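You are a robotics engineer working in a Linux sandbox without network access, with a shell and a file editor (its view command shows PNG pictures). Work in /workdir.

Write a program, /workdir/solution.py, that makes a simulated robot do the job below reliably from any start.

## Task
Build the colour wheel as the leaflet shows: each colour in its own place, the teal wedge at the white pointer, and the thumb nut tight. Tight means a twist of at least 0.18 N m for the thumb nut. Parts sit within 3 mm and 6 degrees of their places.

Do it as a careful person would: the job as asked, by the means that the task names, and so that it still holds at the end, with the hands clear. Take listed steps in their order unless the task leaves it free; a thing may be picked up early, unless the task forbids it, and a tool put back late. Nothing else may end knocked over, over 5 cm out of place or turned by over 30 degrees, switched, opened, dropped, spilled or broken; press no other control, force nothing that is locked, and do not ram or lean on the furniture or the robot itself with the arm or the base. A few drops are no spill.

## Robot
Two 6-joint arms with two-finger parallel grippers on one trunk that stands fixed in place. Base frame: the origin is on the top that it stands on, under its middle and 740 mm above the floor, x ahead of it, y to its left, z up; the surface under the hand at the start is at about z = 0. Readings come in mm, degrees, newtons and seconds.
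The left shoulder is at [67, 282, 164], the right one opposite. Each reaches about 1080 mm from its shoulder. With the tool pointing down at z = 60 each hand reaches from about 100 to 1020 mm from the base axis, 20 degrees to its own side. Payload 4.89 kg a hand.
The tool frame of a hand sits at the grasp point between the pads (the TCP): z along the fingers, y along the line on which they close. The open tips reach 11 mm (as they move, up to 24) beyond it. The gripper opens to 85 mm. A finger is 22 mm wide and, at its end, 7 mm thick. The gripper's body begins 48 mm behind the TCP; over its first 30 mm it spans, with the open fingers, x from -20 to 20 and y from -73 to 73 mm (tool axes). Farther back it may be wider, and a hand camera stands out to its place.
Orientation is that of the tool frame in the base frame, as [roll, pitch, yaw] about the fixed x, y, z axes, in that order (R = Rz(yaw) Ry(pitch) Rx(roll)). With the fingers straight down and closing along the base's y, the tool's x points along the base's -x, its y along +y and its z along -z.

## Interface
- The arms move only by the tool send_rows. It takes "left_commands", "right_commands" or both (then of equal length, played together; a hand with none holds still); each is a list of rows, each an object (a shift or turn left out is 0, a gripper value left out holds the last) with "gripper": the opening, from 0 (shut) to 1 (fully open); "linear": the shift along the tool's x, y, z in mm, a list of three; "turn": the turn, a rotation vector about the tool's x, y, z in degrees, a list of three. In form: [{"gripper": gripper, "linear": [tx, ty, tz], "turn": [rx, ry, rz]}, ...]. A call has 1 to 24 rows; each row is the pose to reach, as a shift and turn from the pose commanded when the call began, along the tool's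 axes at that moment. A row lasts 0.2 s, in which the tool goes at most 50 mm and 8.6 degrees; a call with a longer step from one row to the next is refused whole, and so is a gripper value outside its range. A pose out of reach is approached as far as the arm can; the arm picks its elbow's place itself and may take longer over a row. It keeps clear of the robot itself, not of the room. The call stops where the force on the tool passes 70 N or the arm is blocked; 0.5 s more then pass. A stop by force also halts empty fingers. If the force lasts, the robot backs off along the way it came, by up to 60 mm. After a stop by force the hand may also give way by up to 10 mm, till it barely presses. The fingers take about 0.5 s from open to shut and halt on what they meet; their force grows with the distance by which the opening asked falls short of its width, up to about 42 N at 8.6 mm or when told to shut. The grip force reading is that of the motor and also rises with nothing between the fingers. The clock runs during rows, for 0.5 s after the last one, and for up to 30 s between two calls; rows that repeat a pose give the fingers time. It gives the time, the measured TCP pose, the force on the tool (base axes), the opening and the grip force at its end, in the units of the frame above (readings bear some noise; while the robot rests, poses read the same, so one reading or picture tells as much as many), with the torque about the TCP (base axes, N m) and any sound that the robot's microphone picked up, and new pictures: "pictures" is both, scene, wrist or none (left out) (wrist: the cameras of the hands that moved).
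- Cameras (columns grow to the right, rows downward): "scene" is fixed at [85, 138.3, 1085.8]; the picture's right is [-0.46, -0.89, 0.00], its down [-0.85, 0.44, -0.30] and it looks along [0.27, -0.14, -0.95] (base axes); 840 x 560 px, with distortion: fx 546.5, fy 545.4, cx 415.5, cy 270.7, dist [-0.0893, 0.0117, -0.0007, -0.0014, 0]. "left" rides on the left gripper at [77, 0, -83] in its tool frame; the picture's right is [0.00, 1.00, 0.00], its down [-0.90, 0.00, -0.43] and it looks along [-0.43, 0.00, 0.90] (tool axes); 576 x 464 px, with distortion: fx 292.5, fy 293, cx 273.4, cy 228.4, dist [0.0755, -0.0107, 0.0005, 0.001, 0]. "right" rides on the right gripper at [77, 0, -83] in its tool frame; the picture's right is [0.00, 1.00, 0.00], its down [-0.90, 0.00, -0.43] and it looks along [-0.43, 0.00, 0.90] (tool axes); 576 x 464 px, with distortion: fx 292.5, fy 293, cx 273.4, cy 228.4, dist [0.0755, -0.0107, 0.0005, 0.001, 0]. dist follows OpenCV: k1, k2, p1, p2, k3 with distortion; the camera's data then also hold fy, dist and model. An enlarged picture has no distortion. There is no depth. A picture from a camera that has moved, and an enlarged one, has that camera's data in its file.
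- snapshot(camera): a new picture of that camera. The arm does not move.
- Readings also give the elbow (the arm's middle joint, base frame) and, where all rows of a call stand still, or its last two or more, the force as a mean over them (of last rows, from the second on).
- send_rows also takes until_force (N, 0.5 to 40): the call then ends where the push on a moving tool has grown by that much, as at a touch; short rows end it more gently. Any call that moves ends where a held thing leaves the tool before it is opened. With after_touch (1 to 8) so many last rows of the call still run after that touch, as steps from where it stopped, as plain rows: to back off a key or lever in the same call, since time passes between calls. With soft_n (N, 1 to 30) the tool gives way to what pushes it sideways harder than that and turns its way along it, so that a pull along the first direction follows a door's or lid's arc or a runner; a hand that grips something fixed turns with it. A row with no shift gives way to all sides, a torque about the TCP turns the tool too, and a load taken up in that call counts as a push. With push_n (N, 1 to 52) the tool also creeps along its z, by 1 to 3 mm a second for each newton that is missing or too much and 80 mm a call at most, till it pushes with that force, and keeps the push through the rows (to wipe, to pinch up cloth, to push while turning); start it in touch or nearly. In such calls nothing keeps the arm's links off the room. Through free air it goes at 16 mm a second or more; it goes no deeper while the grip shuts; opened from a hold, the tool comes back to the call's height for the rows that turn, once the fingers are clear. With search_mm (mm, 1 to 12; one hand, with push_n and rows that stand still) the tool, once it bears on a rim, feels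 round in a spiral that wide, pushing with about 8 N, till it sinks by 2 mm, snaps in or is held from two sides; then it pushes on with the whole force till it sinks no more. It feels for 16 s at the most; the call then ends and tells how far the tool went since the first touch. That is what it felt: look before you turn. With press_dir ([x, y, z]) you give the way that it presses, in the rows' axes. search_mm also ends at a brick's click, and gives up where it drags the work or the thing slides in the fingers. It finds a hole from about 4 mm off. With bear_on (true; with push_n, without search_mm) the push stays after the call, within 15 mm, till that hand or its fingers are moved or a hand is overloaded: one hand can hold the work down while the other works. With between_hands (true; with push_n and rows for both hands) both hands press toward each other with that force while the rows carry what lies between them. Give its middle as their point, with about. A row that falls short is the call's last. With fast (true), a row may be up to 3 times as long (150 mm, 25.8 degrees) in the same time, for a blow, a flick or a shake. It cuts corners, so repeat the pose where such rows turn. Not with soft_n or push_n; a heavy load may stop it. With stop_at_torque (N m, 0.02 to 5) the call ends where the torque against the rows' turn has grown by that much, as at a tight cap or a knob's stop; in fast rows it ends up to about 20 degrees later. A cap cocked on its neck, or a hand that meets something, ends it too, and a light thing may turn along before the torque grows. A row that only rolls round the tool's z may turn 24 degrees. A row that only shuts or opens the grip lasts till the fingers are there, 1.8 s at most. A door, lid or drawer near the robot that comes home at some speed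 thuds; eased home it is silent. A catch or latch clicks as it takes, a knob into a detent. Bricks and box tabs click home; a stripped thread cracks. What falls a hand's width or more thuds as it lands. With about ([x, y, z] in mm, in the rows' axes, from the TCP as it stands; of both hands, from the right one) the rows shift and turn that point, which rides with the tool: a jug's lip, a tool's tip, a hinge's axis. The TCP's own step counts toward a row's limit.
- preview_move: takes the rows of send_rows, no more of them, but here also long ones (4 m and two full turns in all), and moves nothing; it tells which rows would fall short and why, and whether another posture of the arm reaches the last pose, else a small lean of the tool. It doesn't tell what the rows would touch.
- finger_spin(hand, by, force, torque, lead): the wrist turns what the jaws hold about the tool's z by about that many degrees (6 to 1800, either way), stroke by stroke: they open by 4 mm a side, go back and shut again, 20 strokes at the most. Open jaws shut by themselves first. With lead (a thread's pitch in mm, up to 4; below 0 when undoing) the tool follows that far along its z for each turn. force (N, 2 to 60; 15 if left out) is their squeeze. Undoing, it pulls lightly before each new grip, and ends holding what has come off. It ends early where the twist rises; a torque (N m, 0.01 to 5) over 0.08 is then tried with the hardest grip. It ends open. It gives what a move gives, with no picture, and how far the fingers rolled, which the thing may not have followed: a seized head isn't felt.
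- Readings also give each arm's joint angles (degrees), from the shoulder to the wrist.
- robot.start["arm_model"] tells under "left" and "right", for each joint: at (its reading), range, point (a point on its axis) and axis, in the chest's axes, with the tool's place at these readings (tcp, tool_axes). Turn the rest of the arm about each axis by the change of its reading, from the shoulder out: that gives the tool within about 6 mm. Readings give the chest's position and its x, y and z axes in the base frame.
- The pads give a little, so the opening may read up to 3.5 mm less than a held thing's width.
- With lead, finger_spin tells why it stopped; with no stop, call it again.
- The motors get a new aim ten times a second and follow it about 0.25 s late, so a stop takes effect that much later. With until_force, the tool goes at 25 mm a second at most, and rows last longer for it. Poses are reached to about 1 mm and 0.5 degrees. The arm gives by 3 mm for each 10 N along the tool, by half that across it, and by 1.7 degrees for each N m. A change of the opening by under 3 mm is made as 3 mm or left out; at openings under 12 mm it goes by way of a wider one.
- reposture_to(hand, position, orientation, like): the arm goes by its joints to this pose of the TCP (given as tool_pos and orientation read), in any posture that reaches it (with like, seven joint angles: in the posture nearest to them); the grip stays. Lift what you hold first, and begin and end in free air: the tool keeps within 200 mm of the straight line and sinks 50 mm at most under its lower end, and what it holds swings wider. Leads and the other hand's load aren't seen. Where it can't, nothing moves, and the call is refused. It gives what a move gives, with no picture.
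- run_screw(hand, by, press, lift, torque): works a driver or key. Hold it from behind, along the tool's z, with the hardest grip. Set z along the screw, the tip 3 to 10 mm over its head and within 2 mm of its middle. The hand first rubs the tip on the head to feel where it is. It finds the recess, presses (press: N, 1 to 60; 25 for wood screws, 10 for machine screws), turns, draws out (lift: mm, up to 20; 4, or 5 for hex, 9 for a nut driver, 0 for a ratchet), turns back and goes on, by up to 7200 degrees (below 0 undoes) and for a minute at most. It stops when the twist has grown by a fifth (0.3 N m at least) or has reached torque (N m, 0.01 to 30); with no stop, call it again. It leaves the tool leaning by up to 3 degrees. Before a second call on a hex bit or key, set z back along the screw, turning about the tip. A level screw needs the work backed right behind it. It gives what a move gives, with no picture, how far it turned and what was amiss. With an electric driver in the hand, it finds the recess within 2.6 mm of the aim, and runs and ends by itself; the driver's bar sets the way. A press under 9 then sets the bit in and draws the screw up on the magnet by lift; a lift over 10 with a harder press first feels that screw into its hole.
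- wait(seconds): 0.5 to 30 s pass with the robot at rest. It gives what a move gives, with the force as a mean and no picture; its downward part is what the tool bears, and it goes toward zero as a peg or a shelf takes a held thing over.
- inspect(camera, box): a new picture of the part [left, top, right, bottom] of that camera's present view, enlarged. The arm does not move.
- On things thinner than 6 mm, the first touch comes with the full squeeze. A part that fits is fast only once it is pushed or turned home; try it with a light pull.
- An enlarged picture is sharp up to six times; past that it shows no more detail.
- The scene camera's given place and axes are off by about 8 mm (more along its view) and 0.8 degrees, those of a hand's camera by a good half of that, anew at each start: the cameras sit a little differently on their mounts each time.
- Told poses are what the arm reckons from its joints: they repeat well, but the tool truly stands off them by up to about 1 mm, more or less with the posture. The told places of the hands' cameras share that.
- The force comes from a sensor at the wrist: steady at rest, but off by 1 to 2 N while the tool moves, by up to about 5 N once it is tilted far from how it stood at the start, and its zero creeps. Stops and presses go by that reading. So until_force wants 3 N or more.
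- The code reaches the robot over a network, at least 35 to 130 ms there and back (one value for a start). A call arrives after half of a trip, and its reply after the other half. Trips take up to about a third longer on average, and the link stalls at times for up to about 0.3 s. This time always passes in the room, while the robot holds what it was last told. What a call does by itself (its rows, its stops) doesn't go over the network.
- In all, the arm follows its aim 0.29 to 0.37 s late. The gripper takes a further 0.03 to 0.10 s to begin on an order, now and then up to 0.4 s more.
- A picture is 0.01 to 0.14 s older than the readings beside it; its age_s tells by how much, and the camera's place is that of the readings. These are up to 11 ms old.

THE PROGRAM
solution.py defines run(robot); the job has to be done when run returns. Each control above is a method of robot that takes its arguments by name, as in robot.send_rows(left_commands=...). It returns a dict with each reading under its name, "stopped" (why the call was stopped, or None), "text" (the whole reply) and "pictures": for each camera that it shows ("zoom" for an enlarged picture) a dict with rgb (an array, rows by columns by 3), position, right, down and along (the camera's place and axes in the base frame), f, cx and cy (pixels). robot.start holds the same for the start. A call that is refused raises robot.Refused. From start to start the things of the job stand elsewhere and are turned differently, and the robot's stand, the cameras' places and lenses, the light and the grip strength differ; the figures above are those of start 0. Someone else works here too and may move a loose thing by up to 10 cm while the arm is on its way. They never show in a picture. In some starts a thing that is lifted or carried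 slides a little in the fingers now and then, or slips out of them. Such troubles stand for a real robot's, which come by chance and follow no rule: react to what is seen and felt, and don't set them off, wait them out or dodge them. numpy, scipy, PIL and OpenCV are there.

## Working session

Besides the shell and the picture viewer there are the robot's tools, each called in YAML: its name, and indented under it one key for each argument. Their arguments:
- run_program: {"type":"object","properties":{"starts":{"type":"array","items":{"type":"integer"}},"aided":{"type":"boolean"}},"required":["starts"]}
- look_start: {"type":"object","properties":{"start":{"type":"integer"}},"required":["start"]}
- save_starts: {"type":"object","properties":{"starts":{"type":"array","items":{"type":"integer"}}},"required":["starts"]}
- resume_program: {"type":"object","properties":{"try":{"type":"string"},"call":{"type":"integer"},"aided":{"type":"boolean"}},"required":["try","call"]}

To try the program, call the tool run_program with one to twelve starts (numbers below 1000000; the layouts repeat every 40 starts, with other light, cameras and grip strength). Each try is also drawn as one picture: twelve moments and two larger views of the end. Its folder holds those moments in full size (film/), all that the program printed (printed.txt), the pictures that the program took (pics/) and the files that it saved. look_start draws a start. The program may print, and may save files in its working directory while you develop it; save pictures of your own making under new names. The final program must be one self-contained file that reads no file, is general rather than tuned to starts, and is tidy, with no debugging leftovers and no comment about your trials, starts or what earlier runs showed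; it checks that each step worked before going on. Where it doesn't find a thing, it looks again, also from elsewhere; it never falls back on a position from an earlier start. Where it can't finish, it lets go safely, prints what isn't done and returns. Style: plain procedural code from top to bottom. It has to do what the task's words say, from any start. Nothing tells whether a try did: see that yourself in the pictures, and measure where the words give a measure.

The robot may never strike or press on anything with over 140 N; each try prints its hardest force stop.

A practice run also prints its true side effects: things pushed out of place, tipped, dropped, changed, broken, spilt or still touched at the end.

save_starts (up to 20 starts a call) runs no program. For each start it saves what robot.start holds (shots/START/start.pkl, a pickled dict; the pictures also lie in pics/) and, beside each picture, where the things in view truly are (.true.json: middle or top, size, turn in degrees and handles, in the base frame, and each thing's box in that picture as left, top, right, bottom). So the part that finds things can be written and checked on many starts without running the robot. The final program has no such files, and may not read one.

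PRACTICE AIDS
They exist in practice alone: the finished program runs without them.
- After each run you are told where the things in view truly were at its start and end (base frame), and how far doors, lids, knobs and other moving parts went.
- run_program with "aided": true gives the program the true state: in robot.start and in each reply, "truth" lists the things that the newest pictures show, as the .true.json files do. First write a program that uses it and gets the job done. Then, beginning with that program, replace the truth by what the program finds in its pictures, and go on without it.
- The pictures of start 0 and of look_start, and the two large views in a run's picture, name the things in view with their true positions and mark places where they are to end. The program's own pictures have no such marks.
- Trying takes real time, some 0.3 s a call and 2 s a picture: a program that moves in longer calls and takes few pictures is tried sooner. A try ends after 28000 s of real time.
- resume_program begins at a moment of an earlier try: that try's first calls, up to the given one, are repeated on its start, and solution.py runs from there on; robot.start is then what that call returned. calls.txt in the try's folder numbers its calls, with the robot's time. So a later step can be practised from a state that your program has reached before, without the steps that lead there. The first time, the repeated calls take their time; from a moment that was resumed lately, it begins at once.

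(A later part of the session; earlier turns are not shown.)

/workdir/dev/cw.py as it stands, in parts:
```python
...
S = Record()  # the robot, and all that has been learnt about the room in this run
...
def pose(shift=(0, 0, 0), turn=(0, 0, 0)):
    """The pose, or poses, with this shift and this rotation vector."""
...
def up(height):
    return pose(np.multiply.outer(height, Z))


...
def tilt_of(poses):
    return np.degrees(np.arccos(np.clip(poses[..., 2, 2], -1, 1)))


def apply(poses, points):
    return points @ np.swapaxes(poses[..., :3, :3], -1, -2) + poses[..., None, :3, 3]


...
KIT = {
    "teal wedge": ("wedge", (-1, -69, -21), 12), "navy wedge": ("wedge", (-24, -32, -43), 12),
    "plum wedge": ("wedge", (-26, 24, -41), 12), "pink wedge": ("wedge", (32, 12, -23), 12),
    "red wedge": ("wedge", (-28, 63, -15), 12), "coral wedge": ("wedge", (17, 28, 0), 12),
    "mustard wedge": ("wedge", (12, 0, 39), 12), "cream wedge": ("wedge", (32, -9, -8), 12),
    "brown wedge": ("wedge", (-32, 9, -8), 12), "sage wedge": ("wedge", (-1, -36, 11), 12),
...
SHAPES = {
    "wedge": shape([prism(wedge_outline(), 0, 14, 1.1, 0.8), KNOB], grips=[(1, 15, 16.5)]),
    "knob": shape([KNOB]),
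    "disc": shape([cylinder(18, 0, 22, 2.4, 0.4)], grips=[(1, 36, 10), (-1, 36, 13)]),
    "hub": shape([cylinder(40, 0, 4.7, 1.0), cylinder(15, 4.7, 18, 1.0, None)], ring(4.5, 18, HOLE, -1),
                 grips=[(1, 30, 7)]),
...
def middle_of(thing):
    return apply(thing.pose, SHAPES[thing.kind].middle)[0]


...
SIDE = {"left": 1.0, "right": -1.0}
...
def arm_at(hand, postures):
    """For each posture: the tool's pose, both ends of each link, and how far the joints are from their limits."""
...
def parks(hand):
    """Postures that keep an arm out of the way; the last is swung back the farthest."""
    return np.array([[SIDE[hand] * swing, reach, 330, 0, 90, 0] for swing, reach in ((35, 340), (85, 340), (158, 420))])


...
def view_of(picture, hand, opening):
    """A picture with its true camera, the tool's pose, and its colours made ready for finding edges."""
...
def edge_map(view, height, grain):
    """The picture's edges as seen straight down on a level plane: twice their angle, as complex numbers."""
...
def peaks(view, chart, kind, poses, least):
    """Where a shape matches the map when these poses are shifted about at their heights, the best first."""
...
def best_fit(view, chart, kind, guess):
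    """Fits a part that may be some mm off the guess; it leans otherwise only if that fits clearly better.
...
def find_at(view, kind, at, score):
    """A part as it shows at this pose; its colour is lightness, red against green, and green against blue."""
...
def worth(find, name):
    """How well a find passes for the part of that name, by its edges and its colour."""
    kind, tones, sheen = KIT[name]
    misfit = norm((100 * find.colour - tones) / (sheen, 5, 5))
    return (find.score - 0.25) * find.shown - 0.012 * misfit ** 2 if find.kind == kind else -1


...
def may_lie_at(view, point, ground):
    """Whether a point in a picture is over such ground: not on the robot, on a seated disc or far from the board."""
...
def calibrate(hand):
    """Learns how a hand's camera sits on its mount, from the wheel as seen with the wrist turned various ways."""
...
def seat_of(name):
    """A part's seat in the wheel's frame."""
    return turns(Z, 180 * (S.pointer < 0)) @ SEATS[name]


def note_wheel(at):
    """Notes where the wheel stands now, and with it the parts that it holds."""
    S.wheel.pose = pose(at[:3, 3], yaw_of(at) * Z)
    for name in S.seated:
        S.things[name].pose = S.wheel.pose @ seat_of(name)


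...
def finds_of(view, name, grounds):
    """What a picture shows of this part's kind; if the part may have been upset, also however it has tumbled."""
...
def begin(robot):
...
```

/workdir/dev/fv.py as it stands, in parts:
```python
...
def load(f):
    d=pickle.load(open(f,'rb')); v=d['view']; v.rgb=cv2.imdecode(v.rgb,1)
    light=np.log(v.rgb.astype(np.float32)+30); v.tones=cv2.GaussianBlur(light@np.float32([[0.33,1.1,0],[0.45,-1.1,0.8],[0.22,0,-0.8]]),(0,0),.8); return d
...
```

View /workdir/dev/b.png

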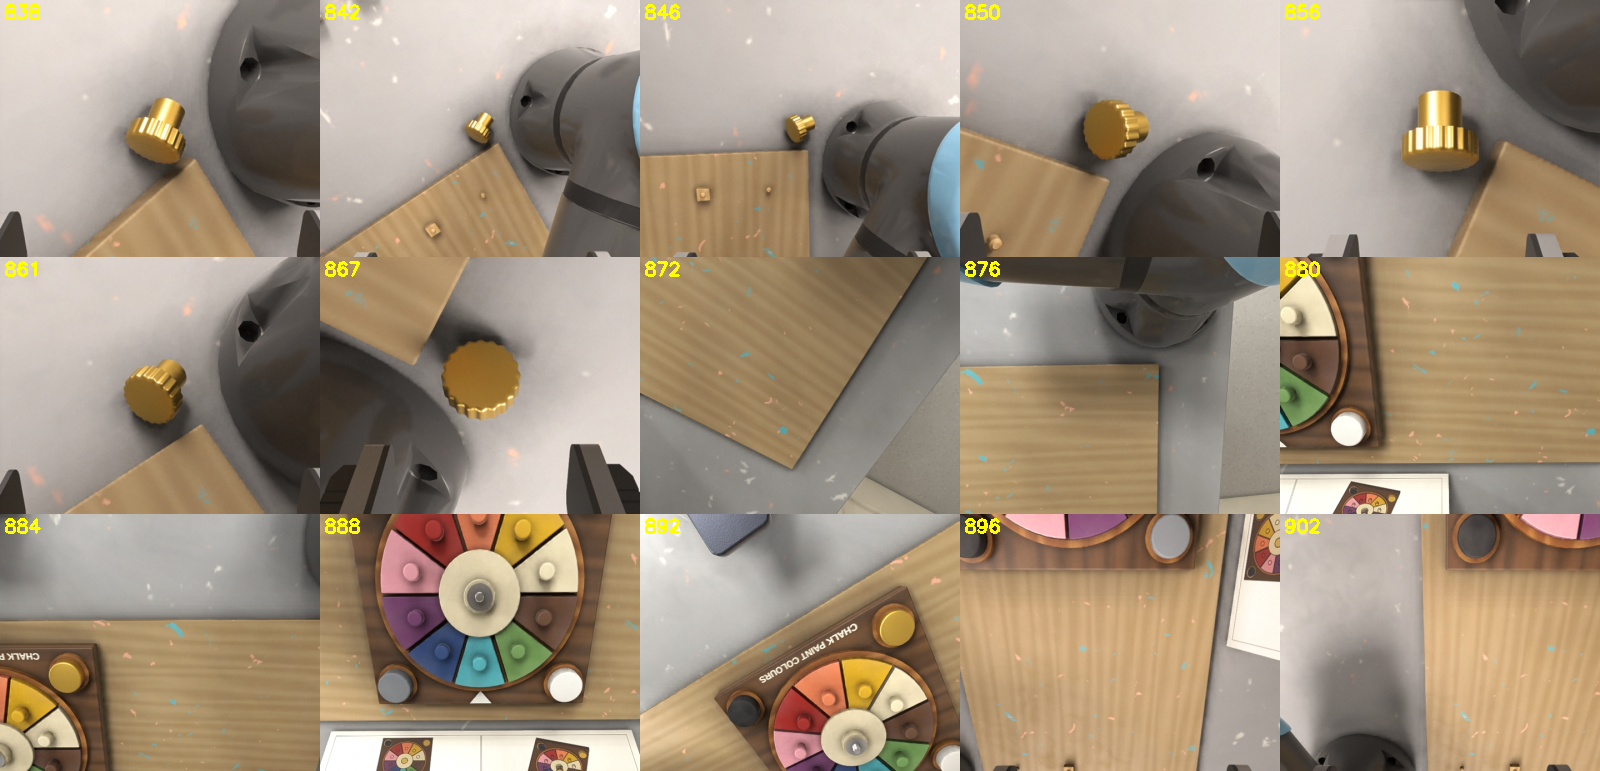

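View /workdir/dev/a.png

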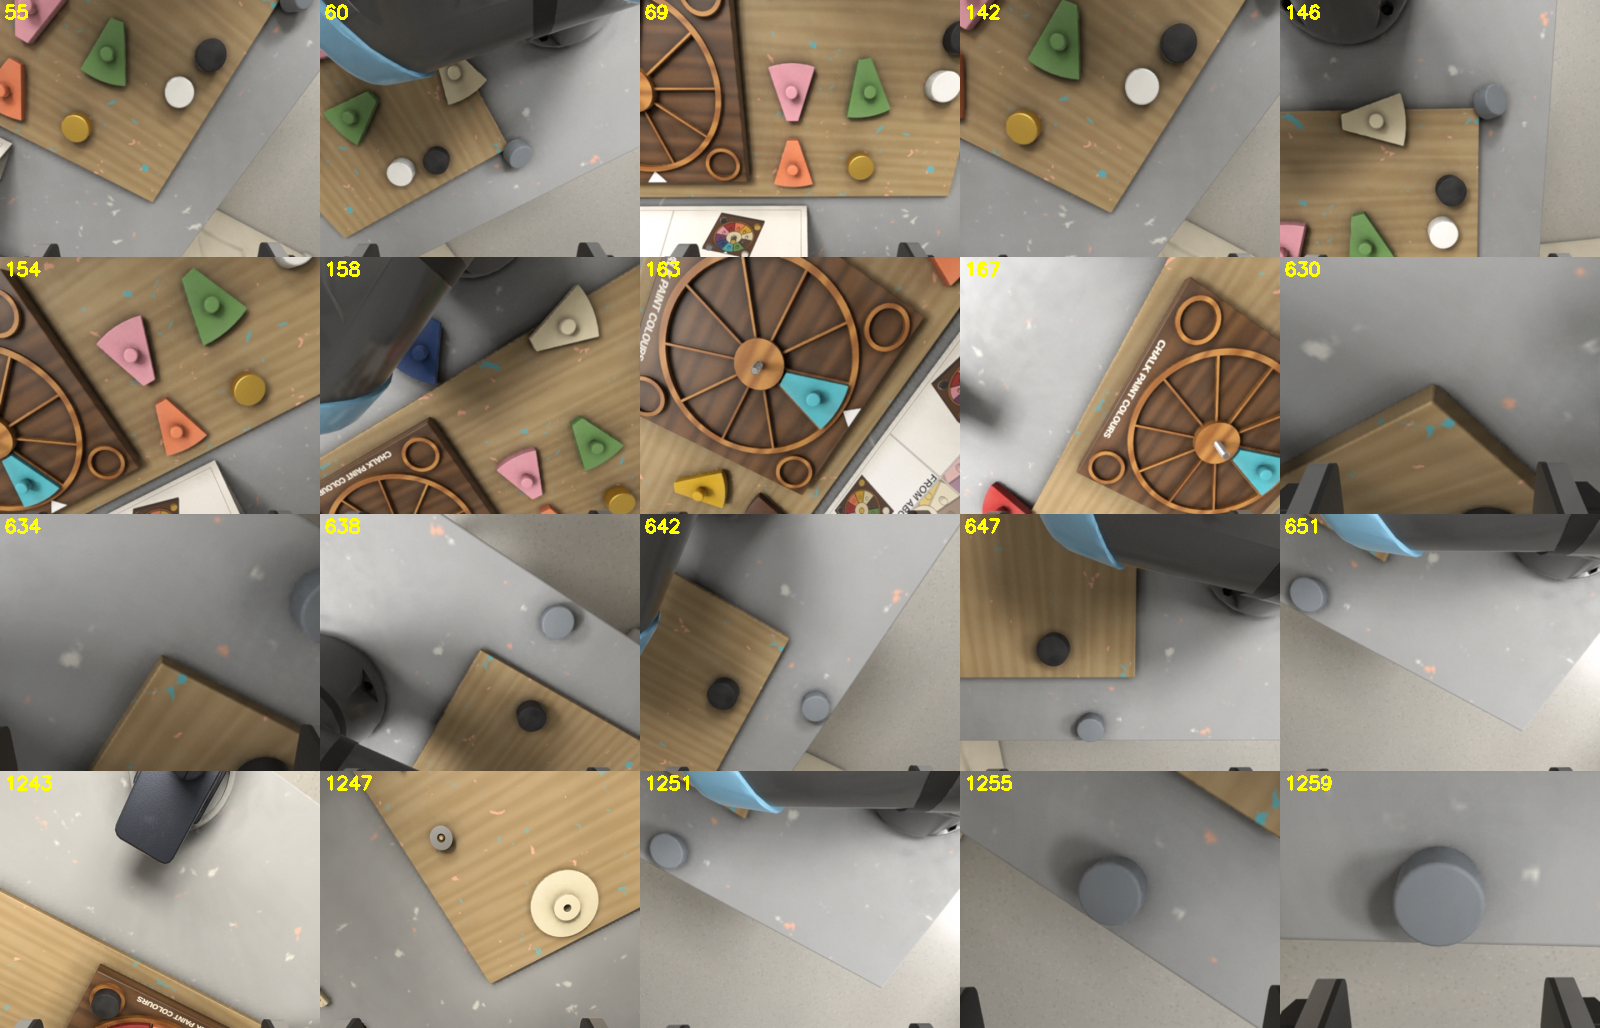

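```bash
cd /workdir; cat dev/src/a_kit.py dev/src/c_pictures.py dev/src/d_fit.py
```

```text
"""Builds the colour wheel: ten wedges, four discs, the hub plate, the washer and the thumb nut.

Every thing is found by fitting the edges of its known shape to a picture. Lengths are in mm and
angles in degrees; a pose is a 4x4 matrix, in the robot's base frame unless said otherwise.
"""
from itertools import islice
from types import SimpleNamespace as Record

import cv2
import numpy as np
from numpy.linalg import inv, norm
from scipy.fft import fft2, ifft2
from scipy.optimize import least_squares, linear_sum_assignment
from scipy.spatial.transform import Rotation

S = Record()  # the robot, and all that has been learnt about the room in this run
X, Y, Z = np.eye(3)
TIME_LIMIT = 4000  # seconds after which nothing more is begun


# ---------------------------------------------------------------- geometry

def pose(shift=(0, 0, 0), turn=(0, 0, 0)):
    """The pose, or poses, with this shift and this rotation vector."""
    shift, turn = np.broadcast_arrays(np.asarray(shift, float), np.asarray(turn, float))
    result = np.tile(np.eye(4), shift.shape[:-1] + (1, 1))
    matrices = Rotation.from_rotvec(np.radians(turn.reshape(-1, 3))).as_matrix()
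    result[..., :3, :3] = matrices.reshape(shift.shape + (3,))
    result[..., :3, 3] = shift
    return result


def turns(axis, angles):
    return pose(turn=np.multiply.outer(angles, axis))


def up(height):
    return pose(np.multiply.outer(height, Z))


def turn_of(poses):
    return np.degrees(Rotation.from_matrix(poses[..., :3, :3]).as_rotvec())


def tilt_of(poses):
    return np.degrees(np.arccos(np.clip(poses[..., 2, 2], -1, 1)))


def apply(poses, points):
    return points @ np.swapaxes(poses[..., :3, :3], -1, -2) + poses[..., None, :3, 3]


def dot(a, b):
    return np.einsum("...i,...i", a, b)


def unit(vectors):
    return vectors / np.maximum(norm(vectors, axis=-1, keepdims=True), 1e-9)


def spoke(angles):
    """Level unit vectors at these angles from the x axis."""
    angles = np.radians(angles)
    return np.multiply.outer(np.cos(angles), X) + np.multiply.outer(np.sin(angles), Y)


def segment_distance(points, a, b):
    along = np.clip(dot(points - a, b - a) / dot(b - a, b - a), 0, 1)
    return norm(points - a - along[..., None] * (b - a), axis=-1)


# ---------------------------------------------------------------- the kit's shapes

def edge_rows(points, wall, cap, rounding=0.0, crease=1.0):
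    """Edge samples: point, the normals of its two faces, rounding, and its weight as a crease."""
    ones = np.ones((len(points), 1))
    return np.hstack([points, wall * ones, cap * ones, rounding * ones, crease * ones])


def prism(corners, low, high, round_top=0.0, round_foot=0.0, crease=0.3):
    """A convex upright prism: its bounding planes, its edge samples and its corners."""
    following = np.roll(corners, -1, axis=0)
    middles, walls = (corners + following) / 2, unit(np.cross(following - corners, Z))
    planes = np.vstack([np.c_[walls, dot(walls, middles)], [0, 0, 1, high], [0, 0, -1, -low]])
    edges = [edge_rows(middles + high * Z, walls, Z, round_top, crease)]
    if round_foot is not None:
        edges.append(edge_rows(middles + low * Z, walls, -Z, round_foot, crease))
    before = np.roll(walls, 1, axis=0)
    bent = dot(before, walls) < 0.9999
    for height in np.arange(low + 3, high - round_top - 1, 2.5):
        edges.append(edge_rows(corners[bent] + height * Z, walls[bent], before[bent], crease=0))
    return Record(planes=planes, edges=np.vstack(edges),
                  corners=np.vstack([corners + low * Z, corners + high * Z]))


def cylinder(radius, low, high, *rest):
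    count = int(np.clip(2.5 * radius, 28, 60))
    corners = radius / np.cos(np.pi / count) * spoke(np.arange(count) * 360 / count)
    return prism(corners, low, high, *rest)


def block(x0, x1, y0, y1, low, high):
    return prism(np.array([[x0, y0, 0], [x1, y0, 0], [x1, y1, 0], [x0, y1, 0]], float), low, high)


def ring(radius, height, angles, outward=1, cap=Z, centre=(0, 0, 0), crease=1.0):
    """Edge samples of a flat face's round border: its outline, or a hole with outward -1."""
    return edge_rows(centre + radius * spoke(angles) + height * Z, outward * spoke(angles), cap, 0, crease)


def shape(prisms, *more_edges, **facts):
    corners = np.vstack([piece.corners for piece in prisms])
    middle = (corners.min(0) + corners.max(0)) / 2
    return Record(solids=[piece.planes for piece in prisms], corners=corners, middle=middle,
                  radius=norm(corners - middle, axis=1).max(),
                  edges=np.vstack([piece.edges for piece in prisms] + list(more_edges)), **facts)


def wedge_outline():
    """Seen from above: the knob is at the origin and the wide end lies along x."""
    arc = 97.0 * spoke(np.linspace(-17.15, 17.15, 13)) - 65.0 * X
    left, right = np.array([-37.0, 7.63, 0]), np.array([-37.0, -7.63, 0])
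    return np.vstack([arc[:-1], np.linspace(arc[-1], left, 15)[:-1],
                      np.linspace(left, right, 5)[:-1], np.linspace(right, arc[0], 15)[:-1]])


def wheel_shape():
    """The wheel's base, with the origin on the table under the stud and x toward the pointer."""
    plate, tray, boss = block(-125, 125, -125, 125, 12, 36), cylinder(105, 36, 43.5), cylinder(26, 43, 50)
    rings = [block(x - 19, x + 19, y - 19, y + 19, 36, 43.5) for x, y in CORNERS]
    result = shape([plate, tray, boss, cylinder(4, 50, 84)] + rings)
    edges = [ring(26, 49.6, np.arange(0, 360, 10)),
             ring(98.4, 43.5, np.add.outer(36 * np.arange(10), np.linspace(-12, 12, 7)).ravel(), -1)]
    for angle in 18 + 36 * np.arange(10):
        for side in spoke([angle - 90, angle + 90]):
            points = np.outer(np.linspace(38, 90, 7), spoke(angle)) + 1.25 * side + 43.3 * Z
            edges.append(edge_rows(points, side, Z))
    for radius, step, centre in [(104.95, 3, 0 * Z)] + [(22.53, 12, (x, y, 0)) for x, y in CORNERS]:
        edges.append(ring(radius, 43.5, np.arange(0, 360, step), centre=centre, crease=0.2))
        edges.append(ring(radius, 36, np.arange(0, 360, step), cap=-Z, centre=centre))
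    for side, (x, y) in zip(spoke([0, 90, 180, 270]), CORNERS):
        points = np.outer(np.linspace(-115, 115, 36), np.cross(Z, side)) + 125.3 * side + 37.3 * Z
        edges.append(edge_rows(points, side, Z, 4.3, 0))
        edges.append(ring(18.2, 43.5, np.arange(0, 360, 15), -1, centre=(x, y, 0)))
    result.edges = np.vstack(edges)
    return result


# The parts in the leaflet's order: kind, tones beside the wooden board (see find_at) in
# hundredths, and how much the lightness varies with light and sheen.
KIT = {
    "teal wedge": ("wedge", (-1, -69, -21), 12), "navy wedge": ("wedge", (-24, -32, -43), 12),
    "plum wedge": ("wedge", (-26, 24, -41), 12), "pink wedge": ("wedge", (32, 12, -23), 12),
    "red wedge": ("wedge", (-28, 63, -15), 12), "coral wedge": ("wedge", (17, 28, 0), 12),
    "mustard wedge": ("wedge", (12, 0, 39), 12), "cream wedge": ("wedge", (32, -9, -8), 12),
    "brown wedge": ("wedge", (-32, 9, -8), 12), "sage wedge": ("wedge", (-1, -36, 11), 12),
    "white disc": ("disc", (40, -13, -17), 14), "grey disc": ("disc", (-6, -17, -20), 14),
    "black disc": ("disc", (-63, -13, -19), 14), "gold disc": ("disc", (4, 4, 31), 14),
    "hub plate": ("hub", (31, -13, -10), 14), "washer": ("washer", (10, -13, -17), 30),
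    "thumb nut": ("nut", (-35, 8, 27), 30),
}
# Their seats, with x toward the pointer: the wedges go clockwise from it, the discs into the corner rings.
CORNERS = [(96, 96), (96, -96), (-96, -96), (-96, 96)]
SEATS = dict(zip(KIT, [turns(Z, -36 * k) @ pose((66, 0, 36)) for k in range(10)]
                 + [pose((x, y, 36)) for x, y in CORNERS] + [pose(height * Z) for height in (50, 68, 72)]))

# A grip is (the end of the part that the hand comes from, width, how deep the pads may go).
HOLE, KNOB = np.arange(0, 360, 20), cylinder(7.5, 14, 31, 2.1, None, 0.6)
SHAPES = {
    "wedge": shape([prism(wedge_outline(), 0, 14, 1.1, 0.8), KNOB], grips=[(1, 15, 16.5)]),
    "knob": shape([KNOB]),
    "disc": shape([cylinder(18, 0, 22, 2.4, 0.4)], grips=[(1, 36, 10), (-1, 36, 13)]),
    "hub": shape([cylinder(40, 0, 4.7, 1.0), cylinder(15, 4.7, 18, 1.0, None)], ring(4.5, 18, HOLE, -1),
                 grips=[(1, 30, 7)]),
    "washer": shape([cylinder(12, 0, 4, 0, None, 1)], ring(4.5, 4, HOLE, -1),
                    grips=[(1, 24, -3.5), (1, 24, 0.9)]),
    "nut": shape([cylinder(14.64, 16.2, 26.9, 1.0, 0.3), cylinder(8.9, 0, 16.2, 0, 0)],
                 ring(4, 0, HOLE, -1, -Z), grips=[(1, 30, 15), (-1, 18, 14)]),
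    "wheel": wheel_shape(),
}
BOARD_TOP, STAND_TOP = 12.0, 20.0  # the washer waits on a small stand
BOARD = block(-150, 160, -425, 425, 0, BOARD_TOP).planes  # about the place where the wheel is first found


def depth_outside(planes, points):
    """About how far the points lie outside a convex solid; below zero inside it."""
    return (points @ planes[:, :3].T - planes[:, 3]).max(-1)


def middle_of(thing):
    return apply(thing.pose, SHAPES[thing.kind].middle)[0]


# ---------------------------------------------------------------- pictures

def camera_of(picture):
    axes = np.transpose([picture["right"], picture["down"], picture["along"]])
    return pose(picture["position"], np.degrees(Rotation.from_matrix(axes).as_rotvec()))


def project(view, points):
    local = (points - view.camera[:3, 3]) @ view.camera[:3, :3]
    return view.f * local[..., :2] / np.maximum(local[..., 2:], 1) + view.centre


def sample(image, pixels):
    pixels = np.atleast_2d(pixels).astype(np.float32)
    flat = pixels if pixels.ndim == 3 else pixels[None]
    values = cv2.remap(image, flat, None, cv2.INTER_LINEAR, borderMode=cv2.BORDER_REPLICATE)
    return values if pixels.ndim == 3 else values[0]


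def in_frame(view, points, border=3):
    pixels = project(view, points)
    return ((pixels > border) & (pixels < np.array(view.rgb.shape[1::-1]) - border)).all(-1)


def finger_solids(opening):
    """Convex solids, in the tool's frame, that cover what a hand's camera sees of its fingers."""
    half, tip = opening / 2, tip_of(opening)
    boxes = [(11, half + 0.5, half + 9, tip - 40, tip), (11, half + 3, half + 17, tip - 62, tip - 20),
             (18, half, 76, -90, tip - 52)]
    return [block(-x, x, *sorted((side * y0, side * y1)), z0, z1).planes
            for x, y0, y1, z0, z1 in boxes for side in (1, -1)]


def view_of(picture, hand, opening):
    """A picture with its true camera, the tool's pose, and its colours made ready for finding edges."""
    told, light = camera_of(picture), np.log(picture["rgb"].astype(np.float32) + 30)
    tones = light @ np.float32([[0.33, 1.1, 0], [0.45, -1.1, 0.8], [0.22, 0, -0.8]])
    return Record(hand=hand, rgb=picture["rgb"], f=picture["f"], centre=np.array([picture["cx"], picture["cy"]]),
                  told=told, camera=told @ S.skew[hand], tool=told @ inv(S.mount[hand]), fingers=finger_solids(opening),
                  tones=cv2.GaussianBlur(tones, (0, 0), 0.8))


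def photograph(hand, target=None, span=None):
    """The whole view of a hand's camera, or an enlarged part that is span wide at the target."""
    settle()
    lens = S.robot.start["pictures"][hand]
    size = np.array(lens["rgb"].shape[1::-1])
    middle = half = size / 2
    if span:
        x, y, z = apply(inv(tool(hand) @ S.mount[hand] @ S.skew[hand]), target)[0]
        half = half * np.clip(lens["f"] * span / z / size[0], 0.17, 1)
        bulge = 1 + lens.get("dist", [0])[0] * (x * x + y * y) / (z * z)
        middle = np.clip(lens["f"] * bulge * np.array([x, y]) / z + (lens["cx"], lens["cy"]), half, size - half)
    box = [int(round(value)) for value in (*(middle - half), *(middle + half))]
    return view_of(S.robot.inspect(camera=hand, box=box)["pictures"]["zoom"], hand, width(hand))


def lookouts(hand, target, distance):
    """Postures from which a hand's camera has the target in plain view, and how unhandy each is.

    From afar it looks steeply down. From near by it looks aslant, so that a part's sides show.
    """
    leans = [Z * 0] + [lean * spoke(angle) for lean in (15, 32, 48) for angle in range(0, 360, 45)]
    tools = (pose(turn=leans)[:, None] @ turns(Z, np.arange(0, 360, 30)) @ DOWN).reshape(-1, 4, 4)
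    eye, best_slant = S.mount[hand][:3, 3], 12 if distance > 250 else 24
    sight = np.linspace(eye, eye + distance * turns(Y, -best_slant)[:3, 2], 10)
    tools[:, :3, 3] = target - tools[:, :3, :3] @ sight[-1]
    postures = postures_of(hand, tools)
    cost = effort(hand, postures, 85, posture(hand), least=25) + sameness(hand, postures, S.looks)
    blocked = gaps(hand, postures, 85, sight[2:], other=parks(OTHER[hand])[-1])[0] < 14
    slant = np.degrees(np.arccos(-tools[:, 2, :3] @ unit(sight[-1] - eye)))
    return postures, np.where(blocked, np.inf, cost + np.abs(slant - best_slant) / 2 + tilt_of(DOWN @ tools) / 10)


def go_to_best(hand, postures, cost):
    """Takes the open hand to the handiest of the postures that it can get to."""
    for k in np.argsort(cost)[:4]:
        if np.isfinite(cost[k]) and make_way(hand, [postures[k]]) and travel(hand, postures[k], 85):
            return True
    return False


# ---------------------------------------------------------------- fitting a shape to a picture

FAINT = 0.008  # an edge's least change of tone for each pixel


def behind(planes, points, eye, grow):
    """Which points a convex solid, grown by so much, hides from the eye."""
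    a, b = points @ planes[:, :3].T - planes[:, 3] - grow, eye @ planes[:, :3].T - planes[:, 3] - grow
    crossing = a / np.where(a == b, 1e-9, a - b)
    enter = np.where(a > 0, np.where(b < a, crossing, np.inf), 0).max(1)
    return enter < np.where((a <= 0) & (b > 0), crossing, 1).min(1)


def in_sight(view, points, screens=()):
    """Which points are in the picture, and hidden neither by the fingers nor by the screening things."""
    seen = in_frame(view, points)
    groups = [(view.tool, view.fingers)]
    for at, solids in groups + [(thing.pose, SHAPES[thing.kind].solids) for thing in screens]:
        local, eye = apply(inv(at), points), apply(inv(at), view.camera[:3, 3])
        for planes in solids:
            seen &= ~behind(planes, local, eye, 0.4)
    return seen


def outline(view, edges, at):
    """Where edge samples show from this camera, the direction across each, and its weight."""
    corner, wall, cap, rounding = edges[:, :3], edges[:, 3:6], edges[:, 6:9], edges[:, 9:10]
    centre = corner - rounding * (wall + cap)
    sight = unit((view.camera[:3, 3] - at[:3, 3]) @ at[:3, :3] - centre)
    a, b = dot(sight, wall), dot(sight, cap)
    contour = (a > 0) != (b > 0)
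    weight = np.where(contour, 1, edges[:, 10] * (a > 0))
    use = weight > 0
    wall, cap, sight, a, b = wall[use], cap[use], sight[use], a[use, None], b[use, None]
    bulge = unit(np.where(contour[use, None], np.abs(b) * wall + np.abs(a) * cap, wall + cap))
    across = unit(np.cross(np.cross(wall, cap), sight))
< truncated lines 312-365 >
...:, 2] > 40))
        centre = (at @ pivot)[:3, 3]
        levers = np.c_[across, np.cross(points - centre, across)]
        drift = np.r_[centre - (guess @ pivot)[:3, 3], np.radians(turn_of(at @ inv(guess)))]
        change = np.zeros(6)
        for scale in reach * np.array([0.5, 0.25, 0.15, 0.12]):
            trust = weight * sure / (scale ** 2 + (offset - levers @ change) ** 2) / 4
            change = np.linalg.solve(levers.T * trust @ levers + np.diag(stiffness),
                                     levers.T @ (trust * offset) - stiffness * drift)
        at = pose(centre + change[:3], np.degrees(change[3:])) @ pose(-centre) @ at
    close = np.exp(-((offset - levers @ change) / ((0.6 if kind == "nut" else 0.2) + 0.8 * pixel)) ** 2)
    facing = across @ view.camera[:3, :2]
    sides = 2 * (facing[:, 0] > 0) + (facing[:, 1] > 0)
    held, all_of = np.bincount(sides, weight * sure * close, 4), np.bincount(sides, weight, 4)
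    return at, float(0.6 * held.sum() / all_of.sum() + 0.4 * (held / (all_of + 1e-9))[all_of > weight.sum() / 10].min())


def best_of(fits):
    return max(fits, key=lambda result: result[1])


# ---------------------------------------------------------------- finding shapes in a picture

def edge_map(view, height, grain):
    """The picture's edges as seen straight down on a level plane: twice their angle, as complex numbers."""
    eye, size = view.camera[:3, 3], np.array(view.rgb.shape[1::-1])
    rays = np.c_[(np.array([[0, 0], [0, 1], [1, 0], [1, 1]]) * size - view.centre) / view.f, np.ones(4)]
    rays = rays @ view.camera[:3, :3].T
    corners = eye + rays * ((eye[2] - height) / np.maximum(-rays[:, 2], 0.6 * norm(rays, axis=1)))[:, None]
    fine = int(np.clip(round(grain * view.f / (eye[2] - height)), 1, 5))
    first, counts = np.r_[corners[:, :2].min(0), height], np.ptp(corners[:, :2], axis=0) // grain
    xs, ys = (first[k] + grain * ((np.arange(counts[k] * fine) + 0.5) / fine - 0.5) for k in (0, 1))
    grid = np.stack([*np.meshgrid(xs, ys), np.full((len(ys), len(xs)), height)], -1)
    tones = sample(view.tones, project(view, grid))
    dx, dy = (cv2.Sobel(tones, cv2.CV_32F, k, 1 - k, scale=1 / 8) for k in (1, 0))
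    slope = np.sqrt((dx * dx + dy * dy).sum(2))
    sharp = np.maximum(slope - cv2.GaussianBlur(slope, (0, 0), 2.5), 0) * in_frame(view, grid)
    field = np.dstack([(dx * dx - dy * dy).sum(2), 2 * (dx * dy).sum(2)])
    field *= (sharp ** 2 / (sharp ** 2 + (0.6 * FAINT) ** 2) / (slope ** 2 + 1e-9))[..., None]
    field = cv2.resize(field, None, fx=1 / fine, fy=1 / fine, interpolation=cv2.INTER_AREA)
    field = fine * cv2.GaussianBlur(field, (0, 0), 1.1)
    return Record(field=field[..., 0] + 1j * field[..., 1], corner=first, grain=grain, eye=eye, sight=rays.mean(0),
                  tones=np.where(in_frame(view, grid)[..., None], tones, 0)[::fine, ::fine])


def on_map(chart, points):
    """The map's cells (column, row) in which these points show."""
    level = chart.eye + (points - chart.eye) * ((chart.corner[2] - chart.eye[2]) / (points - chart.eye)[..., 2:])
    return (level - chart.corner)[..., :2] / chart.grain


def traced(view, chart, edges, at):
    """How edge samples would show in the map: their cells, and the factors that match them with its field."""
    points, across, weight = outline(view, edges, at)
    cells = on_map(chart, points)
    along = unit(on_map(chart, points + np.cross(across, unit(points - chart.eye))) - cells)
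    return cells, (along @ (-1j, -1)) ** 2 * weight / weight.sum()


def peaks(view, chart, kind, poses, least):
    """Where a shape matches the map when these poses are shifted about at their heights, the best first."""
    size = [cv2.getOptimalDFTSize(n + 40) for n in chart.field.shape]
    spectrum = fft2(chart.field.astype(np.complex64), size)
    poses, scores, sight = poses.copy(), [], chart.sight
    for at in poses:
        middle = apply(at, SHAPES[kind].middle)[0]
        at[:3, 3] += chart.eye + sight * (middle - chart.eye)[2] / sight[2] - middle
        cells, factors = traced(view, chart, SHAPES[kind].edges, at)
        cells = np.rint(cells - on_map(chart, chart.eye + sight)).astype(int)
        stencil = np.zeros(size, np.complex64)
        np.add.at(stencil, (cells[:, 1] % size[0], cells[:, 0] % size[1]), factors.conj())
        scores.append(ifft2(spectrum * fft2(stencil).conj()).real)
    best, which = np.max(scores, 0).astype(np.float32), np.argmax(scores, 0)
    rows, columns = np.nonzero((best > least) & (best == cv2.dilate(best, np.ones((15, 15)))))
    for k in np.argsort(-best[rows, columns])[:60]:
        at = poses[which[rows[k], columns[k]]]
        ray = chart.corner + chart.grain * np.r_[columns[k], rows[k], 0] - chart.eye
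        middle = apply(at, SHAPES[kind].middle)[0]
        yield pose(chart.eye + ray * (middle - chart.eye)[2] / ray[2] - middle) @ at


def find_wheel(view, yaws):
    """The wheel's pose in a picture, turned by about one of the yaws; None if it does not show."""
    for guess in islice(peaks(view, edge_map(view, 43.5, 1.5), "wheel", turns(Z, yaws), 0.12), 2):
        at, score = fit(view, "wheel", guess, 6)
        if score > 0.55:
            return at
    return None


def standing_on(height, kind, at, eye):
    """The pose moved along the line of sight until the part's lowest point is at that height."""
    ray = apply(at, SHAPES[kind].middle)[0] - eye
    return pose(ray * (height - apply(at, SHAPES[kind].corners)[:, 2].min()) / ray[2]) @ at


def resting_fit(view, chart, kind, guess, reach):
    """Fits a part that keeps its tilt and, unless it is on the wheel, rests on the table, the board or the stand."""
    if chart.corner[2] > 45:
        return fit(view, kind, guess, reach, (8, 8, 0.2, 15))
    off_board = depth_outside(BOARD[:4], apply(inv(S.board) @ guess, SHAPES[kind].middle))[0]
    grounds = [0] * int(off_board > -5) + [BOARD_TOP] * int(off_board < 12) + [STAND_TOP] * (kind == "washer")
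    return best_of(fit(view, kind, standing_on(ground, kind, guess, chart.eye), reach, (8, 0.1, 0.2, 15))
                   for ground in grounds)


def best_fit(view, chart, kind, guess):
    """Fits a part that may be some mm off the guess; it leans otherwise only if that fits clearly better.

    The nut looks much the same at any lean when it is seen along its axis, so its lean counts against it.
    """
    centre = apply(guess, SHAPES[kind].middle)[0]
    shifts = np.array([(x, y) for x in range(-5, 6) for y in range(-5, 6)])
    trials = []
    for lean in [0 * Z, *(11 * spoke(np.arange(0, 360, 60))), *(22 * spoke(np.arange(0, 360, 30)))]:
        at = pose(centre, lean) @ pose(-centre) @ guess
        cells, factors = traced(view, chart, SHAPES[kind].edges, at)
        cells = np.clip(np.rint(cells + shifts[:, None]).astype(int), 0, np.array(chart.field.shape[::-1]) - 1)
        match = (chart.field[cells[..., 1], cells[..., 0]] @ factors).real
        trials.append((match.max(), pose((*chart.grain * shifts[match.argmax()], 0)) @ at))
    level, score = resting_fit(view, chart, kind, trials[0][1], 4)
    trials.sort(key=lambda trial: -trial[0])
    if score > 0.75 or trials[0][0] < 0.3:
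        return level, score
    at, other = best_of(fit(view, kind, at, 4) for _, at in trials[:3])
    if other > score + 0.2 and tilt_of(inv(guess) @ at) > 5:
        return at, other - 0.2 * (kind == "nut")
    return level, score


def board_tones(view, point):
    """The tones of the wooden board near a point; if it does not show, as they were last seen."""
    board = np.array([(x, y, BOARD_TOP) for x in range(-140, 151, 14) for y in range(-415, 416, 14) if abs(y) > 145])
    board = apply(S.board, board)
    board = board[in_sight(view, board)]
    if len(board) > 20:
        nearest = board[np.argsort(norm(board - point, axis=1))[:160]]
        S.board_tones[view.hand] = np.median(sample(view.tones, project(view, nearest)), axis=0)
    return S.board_tones[view.hand]


def find_at(view, kind, at, score):
    """A part as it shows at this pose; its colour is lightness, red against green, and green against blue."""
    points, across, weight = outline(view, open_edges(view, kind, at), at)
    find = Record(kind=kind, pose=at, score=score, detail=weight.sum(), colour=np.zeros(3), shown=0)
    if (weight == 1).sum() > 4:
        inside = (points - np.multiply.outer((2.5, 4), across))[:, weight == 1].reshape(-1, 3)
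        tones = sample(view.tones, project(view, inside))
        plain = tones[:, 2 if kind == "nut" else 0]  # shade darkens a part, and glints whiten the brass
        find.colour = np.median(tones[plain >= np.median(plain)], axis=0) - board_tones(view, middle_of(find))
        find.shown = in_sight(view, apply(at, SHAPES[kind].corners)).mean()
    return find


def worth(find, name):
    """How well a find passes for the part of that name, by its edges and its colour."""
    kind, tones, sheen = KIT[name]
    misfit = norm((100 * find.colour - tones) / (sheen, 5, 5))
    return (find.score - 0.25) * find.shown - 0.012 * misfit ** 2 if find.kind == kind else -1


def evidence(find):
    return max(worth(find, name) for name in KIT) * np.sqrt(find.detail * SHAPES[find.kind].radius)


def distinct(found):
    """Of the finds that overlap, those with the most evidence."""
    kept = []
    for thing in sorted((find for find in found if evidence(find) > 0), key=evidence, reverse=True):
        local = [(other, apply(inv(other.pose), middle_of(thing))[0]) for other in kept]
        if all(depth_outside(SHAPES[other.kind].solids[0], point * (1, 1, 0) + SHAPES[other.kind].middle * Z) > 8
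               or abs(point[2]) > 45 for other, point in local):
            kept.append(thing)
    return kept


# How parts are sought: kind, tilt, the side that is lowest, the step between the yaws to try, and how many to expect.
SEARCHES = [("wedge", 0, 0, 9, 11), ("hub", 0, 0, 360, 1), ("washer", 0, 0, 360, 3),
            ("disc", 0, 0, 360, 7), ("disc", 32, 0, 30, 5), ("disc", 90, 0, 15, 3),
            ("nut", 0, 0, 360, 4), ("nut", 180, 0, 360, 4), ("nut", 90, 0, 20, 3)]
# How else they may come to rest after a fall.
TUMBLES = [("wedge", tilt, side, 12, 1) for tilt in (50, 90, 125, 150) for side in (0, 108, 180, -108)]
TUMBLES += [("wedge", 180, 0, 12, 1), ("disc", 180, 0, 360, 2)] + [("disc", tilt, 0, 20, 2) for tilt in (60, 120, 148)]
TUMBLES += [("hub", tilt, 0, 20, 1) for tilt in (35, 60)]


def grounds_near(point, span):
    """About how high a part may rest within span of this point: beside the wheel, on it, or on its stud."""
    x, y, _ = apply(inv(S.wheel.pose), point)[0]
    outside = max(abs(x), abs(y)) - 124
    return [8] * int(outside > -span) + [44] * int(outside < span) + [72] * int(np.hypot(x, y) < 15 + span)


def may_lie_at(view, point, ground):
    """Whether a point in a picture is over such ground: not on the robot, on a seated disc or far from the board."""
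    x, y, _ = apply(inv(S.board), point)[0]
    if not (-400 < x < 180 and abs(y) < 555) or ground not in grounds_near(point, 5):
        return False
    sight = np.linspace(view.camera[:3, 3], point, 12)
    discs = [S.things[name] for name in S.seated if KIT[name][0] == "disc"]
    clear = gaps(view.hand, postures_of(view.hand, view.tool[None]), 85, apply(inv(view.tool), sight[3:]))[0][0] > 2
    return clear and in_sight(view, 2 * sight[-1:] - sight[-4], discs)[0]


def patches_of(view, chart, name):
    """Which cells of an edge map lie well within a patch of a part's colour."""
    colours = 100 * (cv2.GaussianBlur(chart.tones, (0, 0), 1.2) - board_tones(view, chart.eye))
    palette = [KIT[name][1], (0, 0, 0)] + [tones for kind, tones, _ in KIT.values() if kind == KIT[name][0]]
    misfits = np.array([norm((colours - tones) / (20, 5, 5), axis=2) for tones in palette])
    return cv2.erode((misfits[0] < np.minimum(misfits.min(0) + 1.5, 8)).astype(np.uint8), np.ones((7, 7)))


def keep_colour(view, chart, name):
    """Cuts an edge map down to the patches of a part's colour. Tells whether it has any."""
    patches = cv2.dilate(patches_of(view, chart, name), np.ones((31, 31) if KIT[name][0] == "wedge" else (13, 13)))
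    x, y, columns, rows = cv2.boundingRect(patches)
    chart.field = (chart.field * patches)[y:y + rows, x:x + columns]
    chart.corner = chart.corner + chart.grain * np.array([x, y, 0])
    chart.sight = chart.corner + chart.grain * np.array([columns, rows, 0]) / 2 - chart.eye
    return rows > 0


def convincing(view, find, ground):
    """Whether a find rests on this ground and enough of it shows. An empty seat has a wedge's outline, but no knob."""
    if find.shown < 0.8 or not -14 < apply(find.pose, SHAPES[find.kind].corners)[:, 2].min() - ground < 22:
        return False
    if tilt_of(find.pose) > {"wedge": 40, "hub": 25}.get(find.kind, np.inf):
        return find.score > (0.72 if tilt_of(find.pose) > 135 else 0.58)
    return find.score > 0.35 and (find.kind != "wedge" or fit(view, "knob", find.pose, 1.5, (1, 1, 1, 1))[1] > 0.2)


def detect(view, searches, ground=8, name=None):
    """The parts in a picture that rest at about the height of this ground; with a name, only those of its colour."""
    chart, found = edge_map(view, ground + 15, 1.3), []
    if name and not keep_colour(view, chart, name):
        return []
    for kind, tilt, side, step, most in searches:
        lying = turns(Y, tilt) @ turns(Z, -side)
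        lying = up(ground - apply(lying, SHAPES[kind].corners)[:, 2].min()) @ lying
        guesses = (guess for guess in peaks(view, chart, kind, turns(Z, np.arange(0, 360, step)) @ lying, 0.16)
                   if may_lie_at(view, apply(guess, SHAPES[kind].middle)[0], ground))
        for guess in islice(guesses, most):
            ends = [guess, guess @ up(22) @ turns(Y, 180)] if (kind, tilt) == ("disc", 90) else [guess]
            find = find_at(view, kind, *best_of(best_fit(view, chart, kind, end) for end in ends))
            if convincing(view, find, ground):
                found.append(find)
    return distinct(found)


def toppled_nuts(view, ground):
    """The nut on its side. Its knurl blurs the edge map, so it is tried every way round at each patch of brass."""
    chart, found = edge_map(view, ground + 15, 1.3), []
    lying = turns(Z, np.arange(0, 360, 20))[:, None] @ turns(Y, (72, 90) if ground < 20 else (45, 70, 95, 125))
    for cell in cv2.connectedComponentsWithStats(patches_of(view, chart, "thumb nut"))[3][1:]:
        centre = chart.corner + chart.grain * np.r_[cell, 0]
        if may_lie_at(view, centre, ground):
            guesses = pose(centre) @ lying.reshape(-1, 4, 4) @ pose(-SHAPES["nut"].middle)
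            at, score = best_of(resting_fit(view, chart, "nut", guess, 8) for guess in guesses)
            leaning, other = fit(view, "nut", at, 4)
            found.append(find_at(view, "nut", *best_of([(at, score), (leaning, other - 0.1)])))
    return [find for find in found if find.score > 0.6 and convincing(view, find, ground)]
```

```bash
cd /workdir/dev; export OMP_NUM_THREADS=1 OPENBLAS_NUM_THREADS=1; nproc; cat > off.py <<'E'
"""offline: rebuilds S from a self-contained run's saved pictures"""
import sys,json,glob,re,pickle,cv2,numpy as np
import cw
from cw import *
np.set_printoptions(precision=2,suppress=True,linewidth=200)
def pic(run,name):
    p=json.load(open(f'/workdir/runs/{run}/pics/{name}.json')); p['rgb']=cv2.imread(f'/workdir/runs/{run}/pics/{name}.png')[...,::-1].copy(); return p
def saved(run,n,hand,opening=85):
    return view_of(pic(run,f'{n:03d}_zoom'),hand,opening)
def setup(run,left,right,wheel,seated=0):
    s0=pickle.load(open('/workdir/shots/0/start.pkl','rb'))
    cw.begin(Record(start=s0))
    S.board=S.wheel.pose=pose((*wheel,0)); S.things['wheel']=S.wheel
    look0=cw.look; todo=list(left)+list(right)
    cw.look=lambda t,d,s,hands,w: saved(run,todo.pop(0),hands[0])
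    for h in SIDE: cw.calibrate(h)
    cw.look=look0; cw.note_wheel(S.wheel.pose); S.pointer=1.0
    for n in list(KIT)[:seated]: S.things[n]=Record(kind=KIT[n][0],pose=S.wheel.pose@seat_of(n)); S.seated.append(n)
    S.aim={h:arm_at(h,parks(h)[1:2])[0][0] for h in SIDE}
def show(f): return f"{f.kind}{middle_of(f).round(1)} t{tilt_of(f.pose):.0f} s{f.score:.2f} c{(100*f.colour).round()} shown{f.shown:.2f}"
E
cat > t427.py <<'E'
from off import *
run='045_start427'
setup(run,(13,18,23,27),(36,41,46,51),(351,141),11)
print(S.hands,S.wheel.pose[:3,3])
for n in 60,146,634,638,642,647,651,1251,1255:
    v=saved(run,n,'left')
    chart=edge_map(v,23,1.3)
    print(n,[ (show(f),round(worth(f,'grey disc'),2)) for f in finds_of(v,'grey disc',[8])])
    g=pose((275,615,0))
    for guess in islice(peaks(v,chart,'disc',np.eye(4)[None]@up(8),0.16),6):
        m=apply(guess,SHAPES['disc'].middle)[0]
        if m[1]>560:
            f=find_at(v,'disc',*best_fit(v,chart,'disc',guess)); print('    ',m.round(),apply(inv(S.board),m).round(),may_lie_at(v,m,8),show(f),round(worth(f,'grey disc'),2))
E
python3 t427.py
```

```text
1
['left', 'right'] [353.9  139.99  -0.01]
60 [('disc[353.3 519.7  25.4] t4 s0.96 c[ 69. -13. -16.] shown1.00', np.float64(0.36)), ('disc[298.2 529.5  30.9] t32 s0.77 c[-40. -12. -18.] shown1.00', np.float64(0.43)), ('disc[197.5 584.1  12.8] t23 s0.64 c[ 39. -17. -20.] shown1.00', np.float64(0.27))]
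     [194. 592.  19.] [[-159.  452.   19.]] True disc[197.5 584.1  12.8] t23 s0.64 c[ 39. -17. -20.] shown1.00 0.27
     [169. 788.  19.] [[-184.  648.   19.]] False disc[170.7 792.7  20.8] t26 s0.95 c[-41. -10. -14.] shown0.12 -0.03
     [488. 603.  19.] [[135. 462.  19.]] False disc[501.3 608.5  11. ] t0 s0.00 c[0. 0. 0.] shown0.00 -0.33
146 [('disc[300.7 531.2  20.8] t3 s0.95 c[-58. -13. -19.] shown1.00', np.float64(0.52)), ('disc[353.  519.1  25.9] t4 s0.94 c[ 58. -13. -18.] shown1.00', np.float64(0.44)), ('disc[196.9 583.8  12.7] t24 s0.61 c[ -1. -17. -21.] shown1.00', np.float64(0.36))]
     [194. 593.  19.] [[-159.  453.   19.]] True disc[193.3 598.8  11. ] t0 s0.16 c[ 14. -14. -18.] shown1.00 -0.12
634 []
     [264. 644.  19.] [[-89. 505.  19.]] False disc[263.8 640.8  11. ] t0 s0.39 c[  3. -18. -21.] shown0.39 0.05
638 [('disc[302.7 528.8  19.1] t3 s0.88 c[-55. -13. -18.] shown1.00', np.float64(0.47)), ('disc[261.2 640.7  18.8] t25 s0.59 c[ 34. -18. -21.] shown1.00', np.float64(0.24))]
     [262. 641.  19.] [[-91. 502.  19.]] True disc[263.3 640.   11. ] t0 s0.49 c[ 35. -18. -21.] shown1.00 0.14
642 [('disc[302.5 530.6  19.2] t3 s0.93 c[-51. -13. -18.] shown1.00', np.float64(0.54)), ('disc[260.7 638.9  17. ] t39 s0.67 c[ 36. -18. -21.] shown1.00', np.float64(0.31))]
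     [261. 639.  19.] [[-92. 499.  19.]] True disc[263.  640.5  11. ] t0 s0.52 c[ 36. -18. -21.] shown1.00 0.16
     [308. 679.  19.] [[-45. 539.  19.]] True disc[308.2 685.4  11. ] t0 s0.10 c[ 28. -11. -13.] shown1.00 -0.26
     [345. 678.  19.] [[ -8. 538.  19.]] True disc[354.5 684.6  11. ] t0 s0.24 c[ 37. -10.  -9.] shown0.49 -0.19
     [200. 679.  19.] [[-153.  540.   19.]] True disc[200.2 685.4  11. ] t0 s0.07 c[ 36. -12. -14.] shown1.00 -0.32
647 [('disc[300.9 531.3  20.5] t2 s0.94 c[-47. -13. -18.] shown1.00', np.float64(0.58)), ('disc[262.7 640.9  11. ] t0 s0.55 c[ 33. -18. -21.] shown1.00', np.float64(0.21))]
     [263. 640.  19.] [[-90. 500.  19.]] True disc[262.7 640.9  11. ] t0 s0.55 c[ 33. -18. -21.] shown1.00 0.21
     [407. 677.  19.] [[ 55. 536.  19.]] True disc[415.9 685.6  11. ] t0 s0.13 c[ 48. -10. -10.] shown0.79 -0.34
651 [('disc[265.3 643.3  17.5] t18 s0.63 c[ 33. -18. -21.] shown1.00', np.float64(0.29))]
     [265. 639.  19.] [[-88. 499.  19.]] True disc[265.3 643.3  17.5] t18 s0.63 c[ 33. -18. -21.] shown1.00 0.29
     [ 81. 643.  19.] [[-272.  503.   19.]] True disc[ 80.7 643.1  11. ] t0 s0.10 c[ 59. -15. -18.] shown1.00 -0.41
1251 [('disc[257.2 636.2  25.9] t10 s0.53 c[ 29. -18. -21.] shown1.00', np.float64(0.2))]
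     [263. 642.  19.] [[-90. 502.  19.]] True disc[263.1 640.6  11. ] t0 s0.49 c[ 32. -18. -21.] shown1.00 0.15
     [ 82. 642.  19.] [[-271.  503.   19.]] True disc[ 80.4 643.3  11. ] t0 s0.10 c[ 60. -15. -18.] shown1.00 -0.42
1255 [('disc[263.4 641.2  11. ] t0 s0.56 c[  8. -18. -20.] shown1.00', np.float64(0.3))]
     [263. 638.  19.] [[-90. 498.  19.]] True disc[263.4 641.2  11. ] t0 s0.56 c[  8. -18. -20.] shown1.00 0.3
     [182. 638.  19.] [[-171.  498.   19.]] True disc[180.6 641.8  11. ] t0 s0.06 c[ 44. -15. -18.] shown0.97 -0.34
     [298. 638.  19.] [[-55. 498.  19.]] True disc[301.1 641.8  11. ] t0 s0.07 c[ 19. -14. -17.] shown1.00 -0.23
     [313. 768.  19.] [[-40. 628.  19.]] False disc[319.6 781.3  11. ] t0 s0.00 c[0. 0. 0.] shown0.00 -0.33
```

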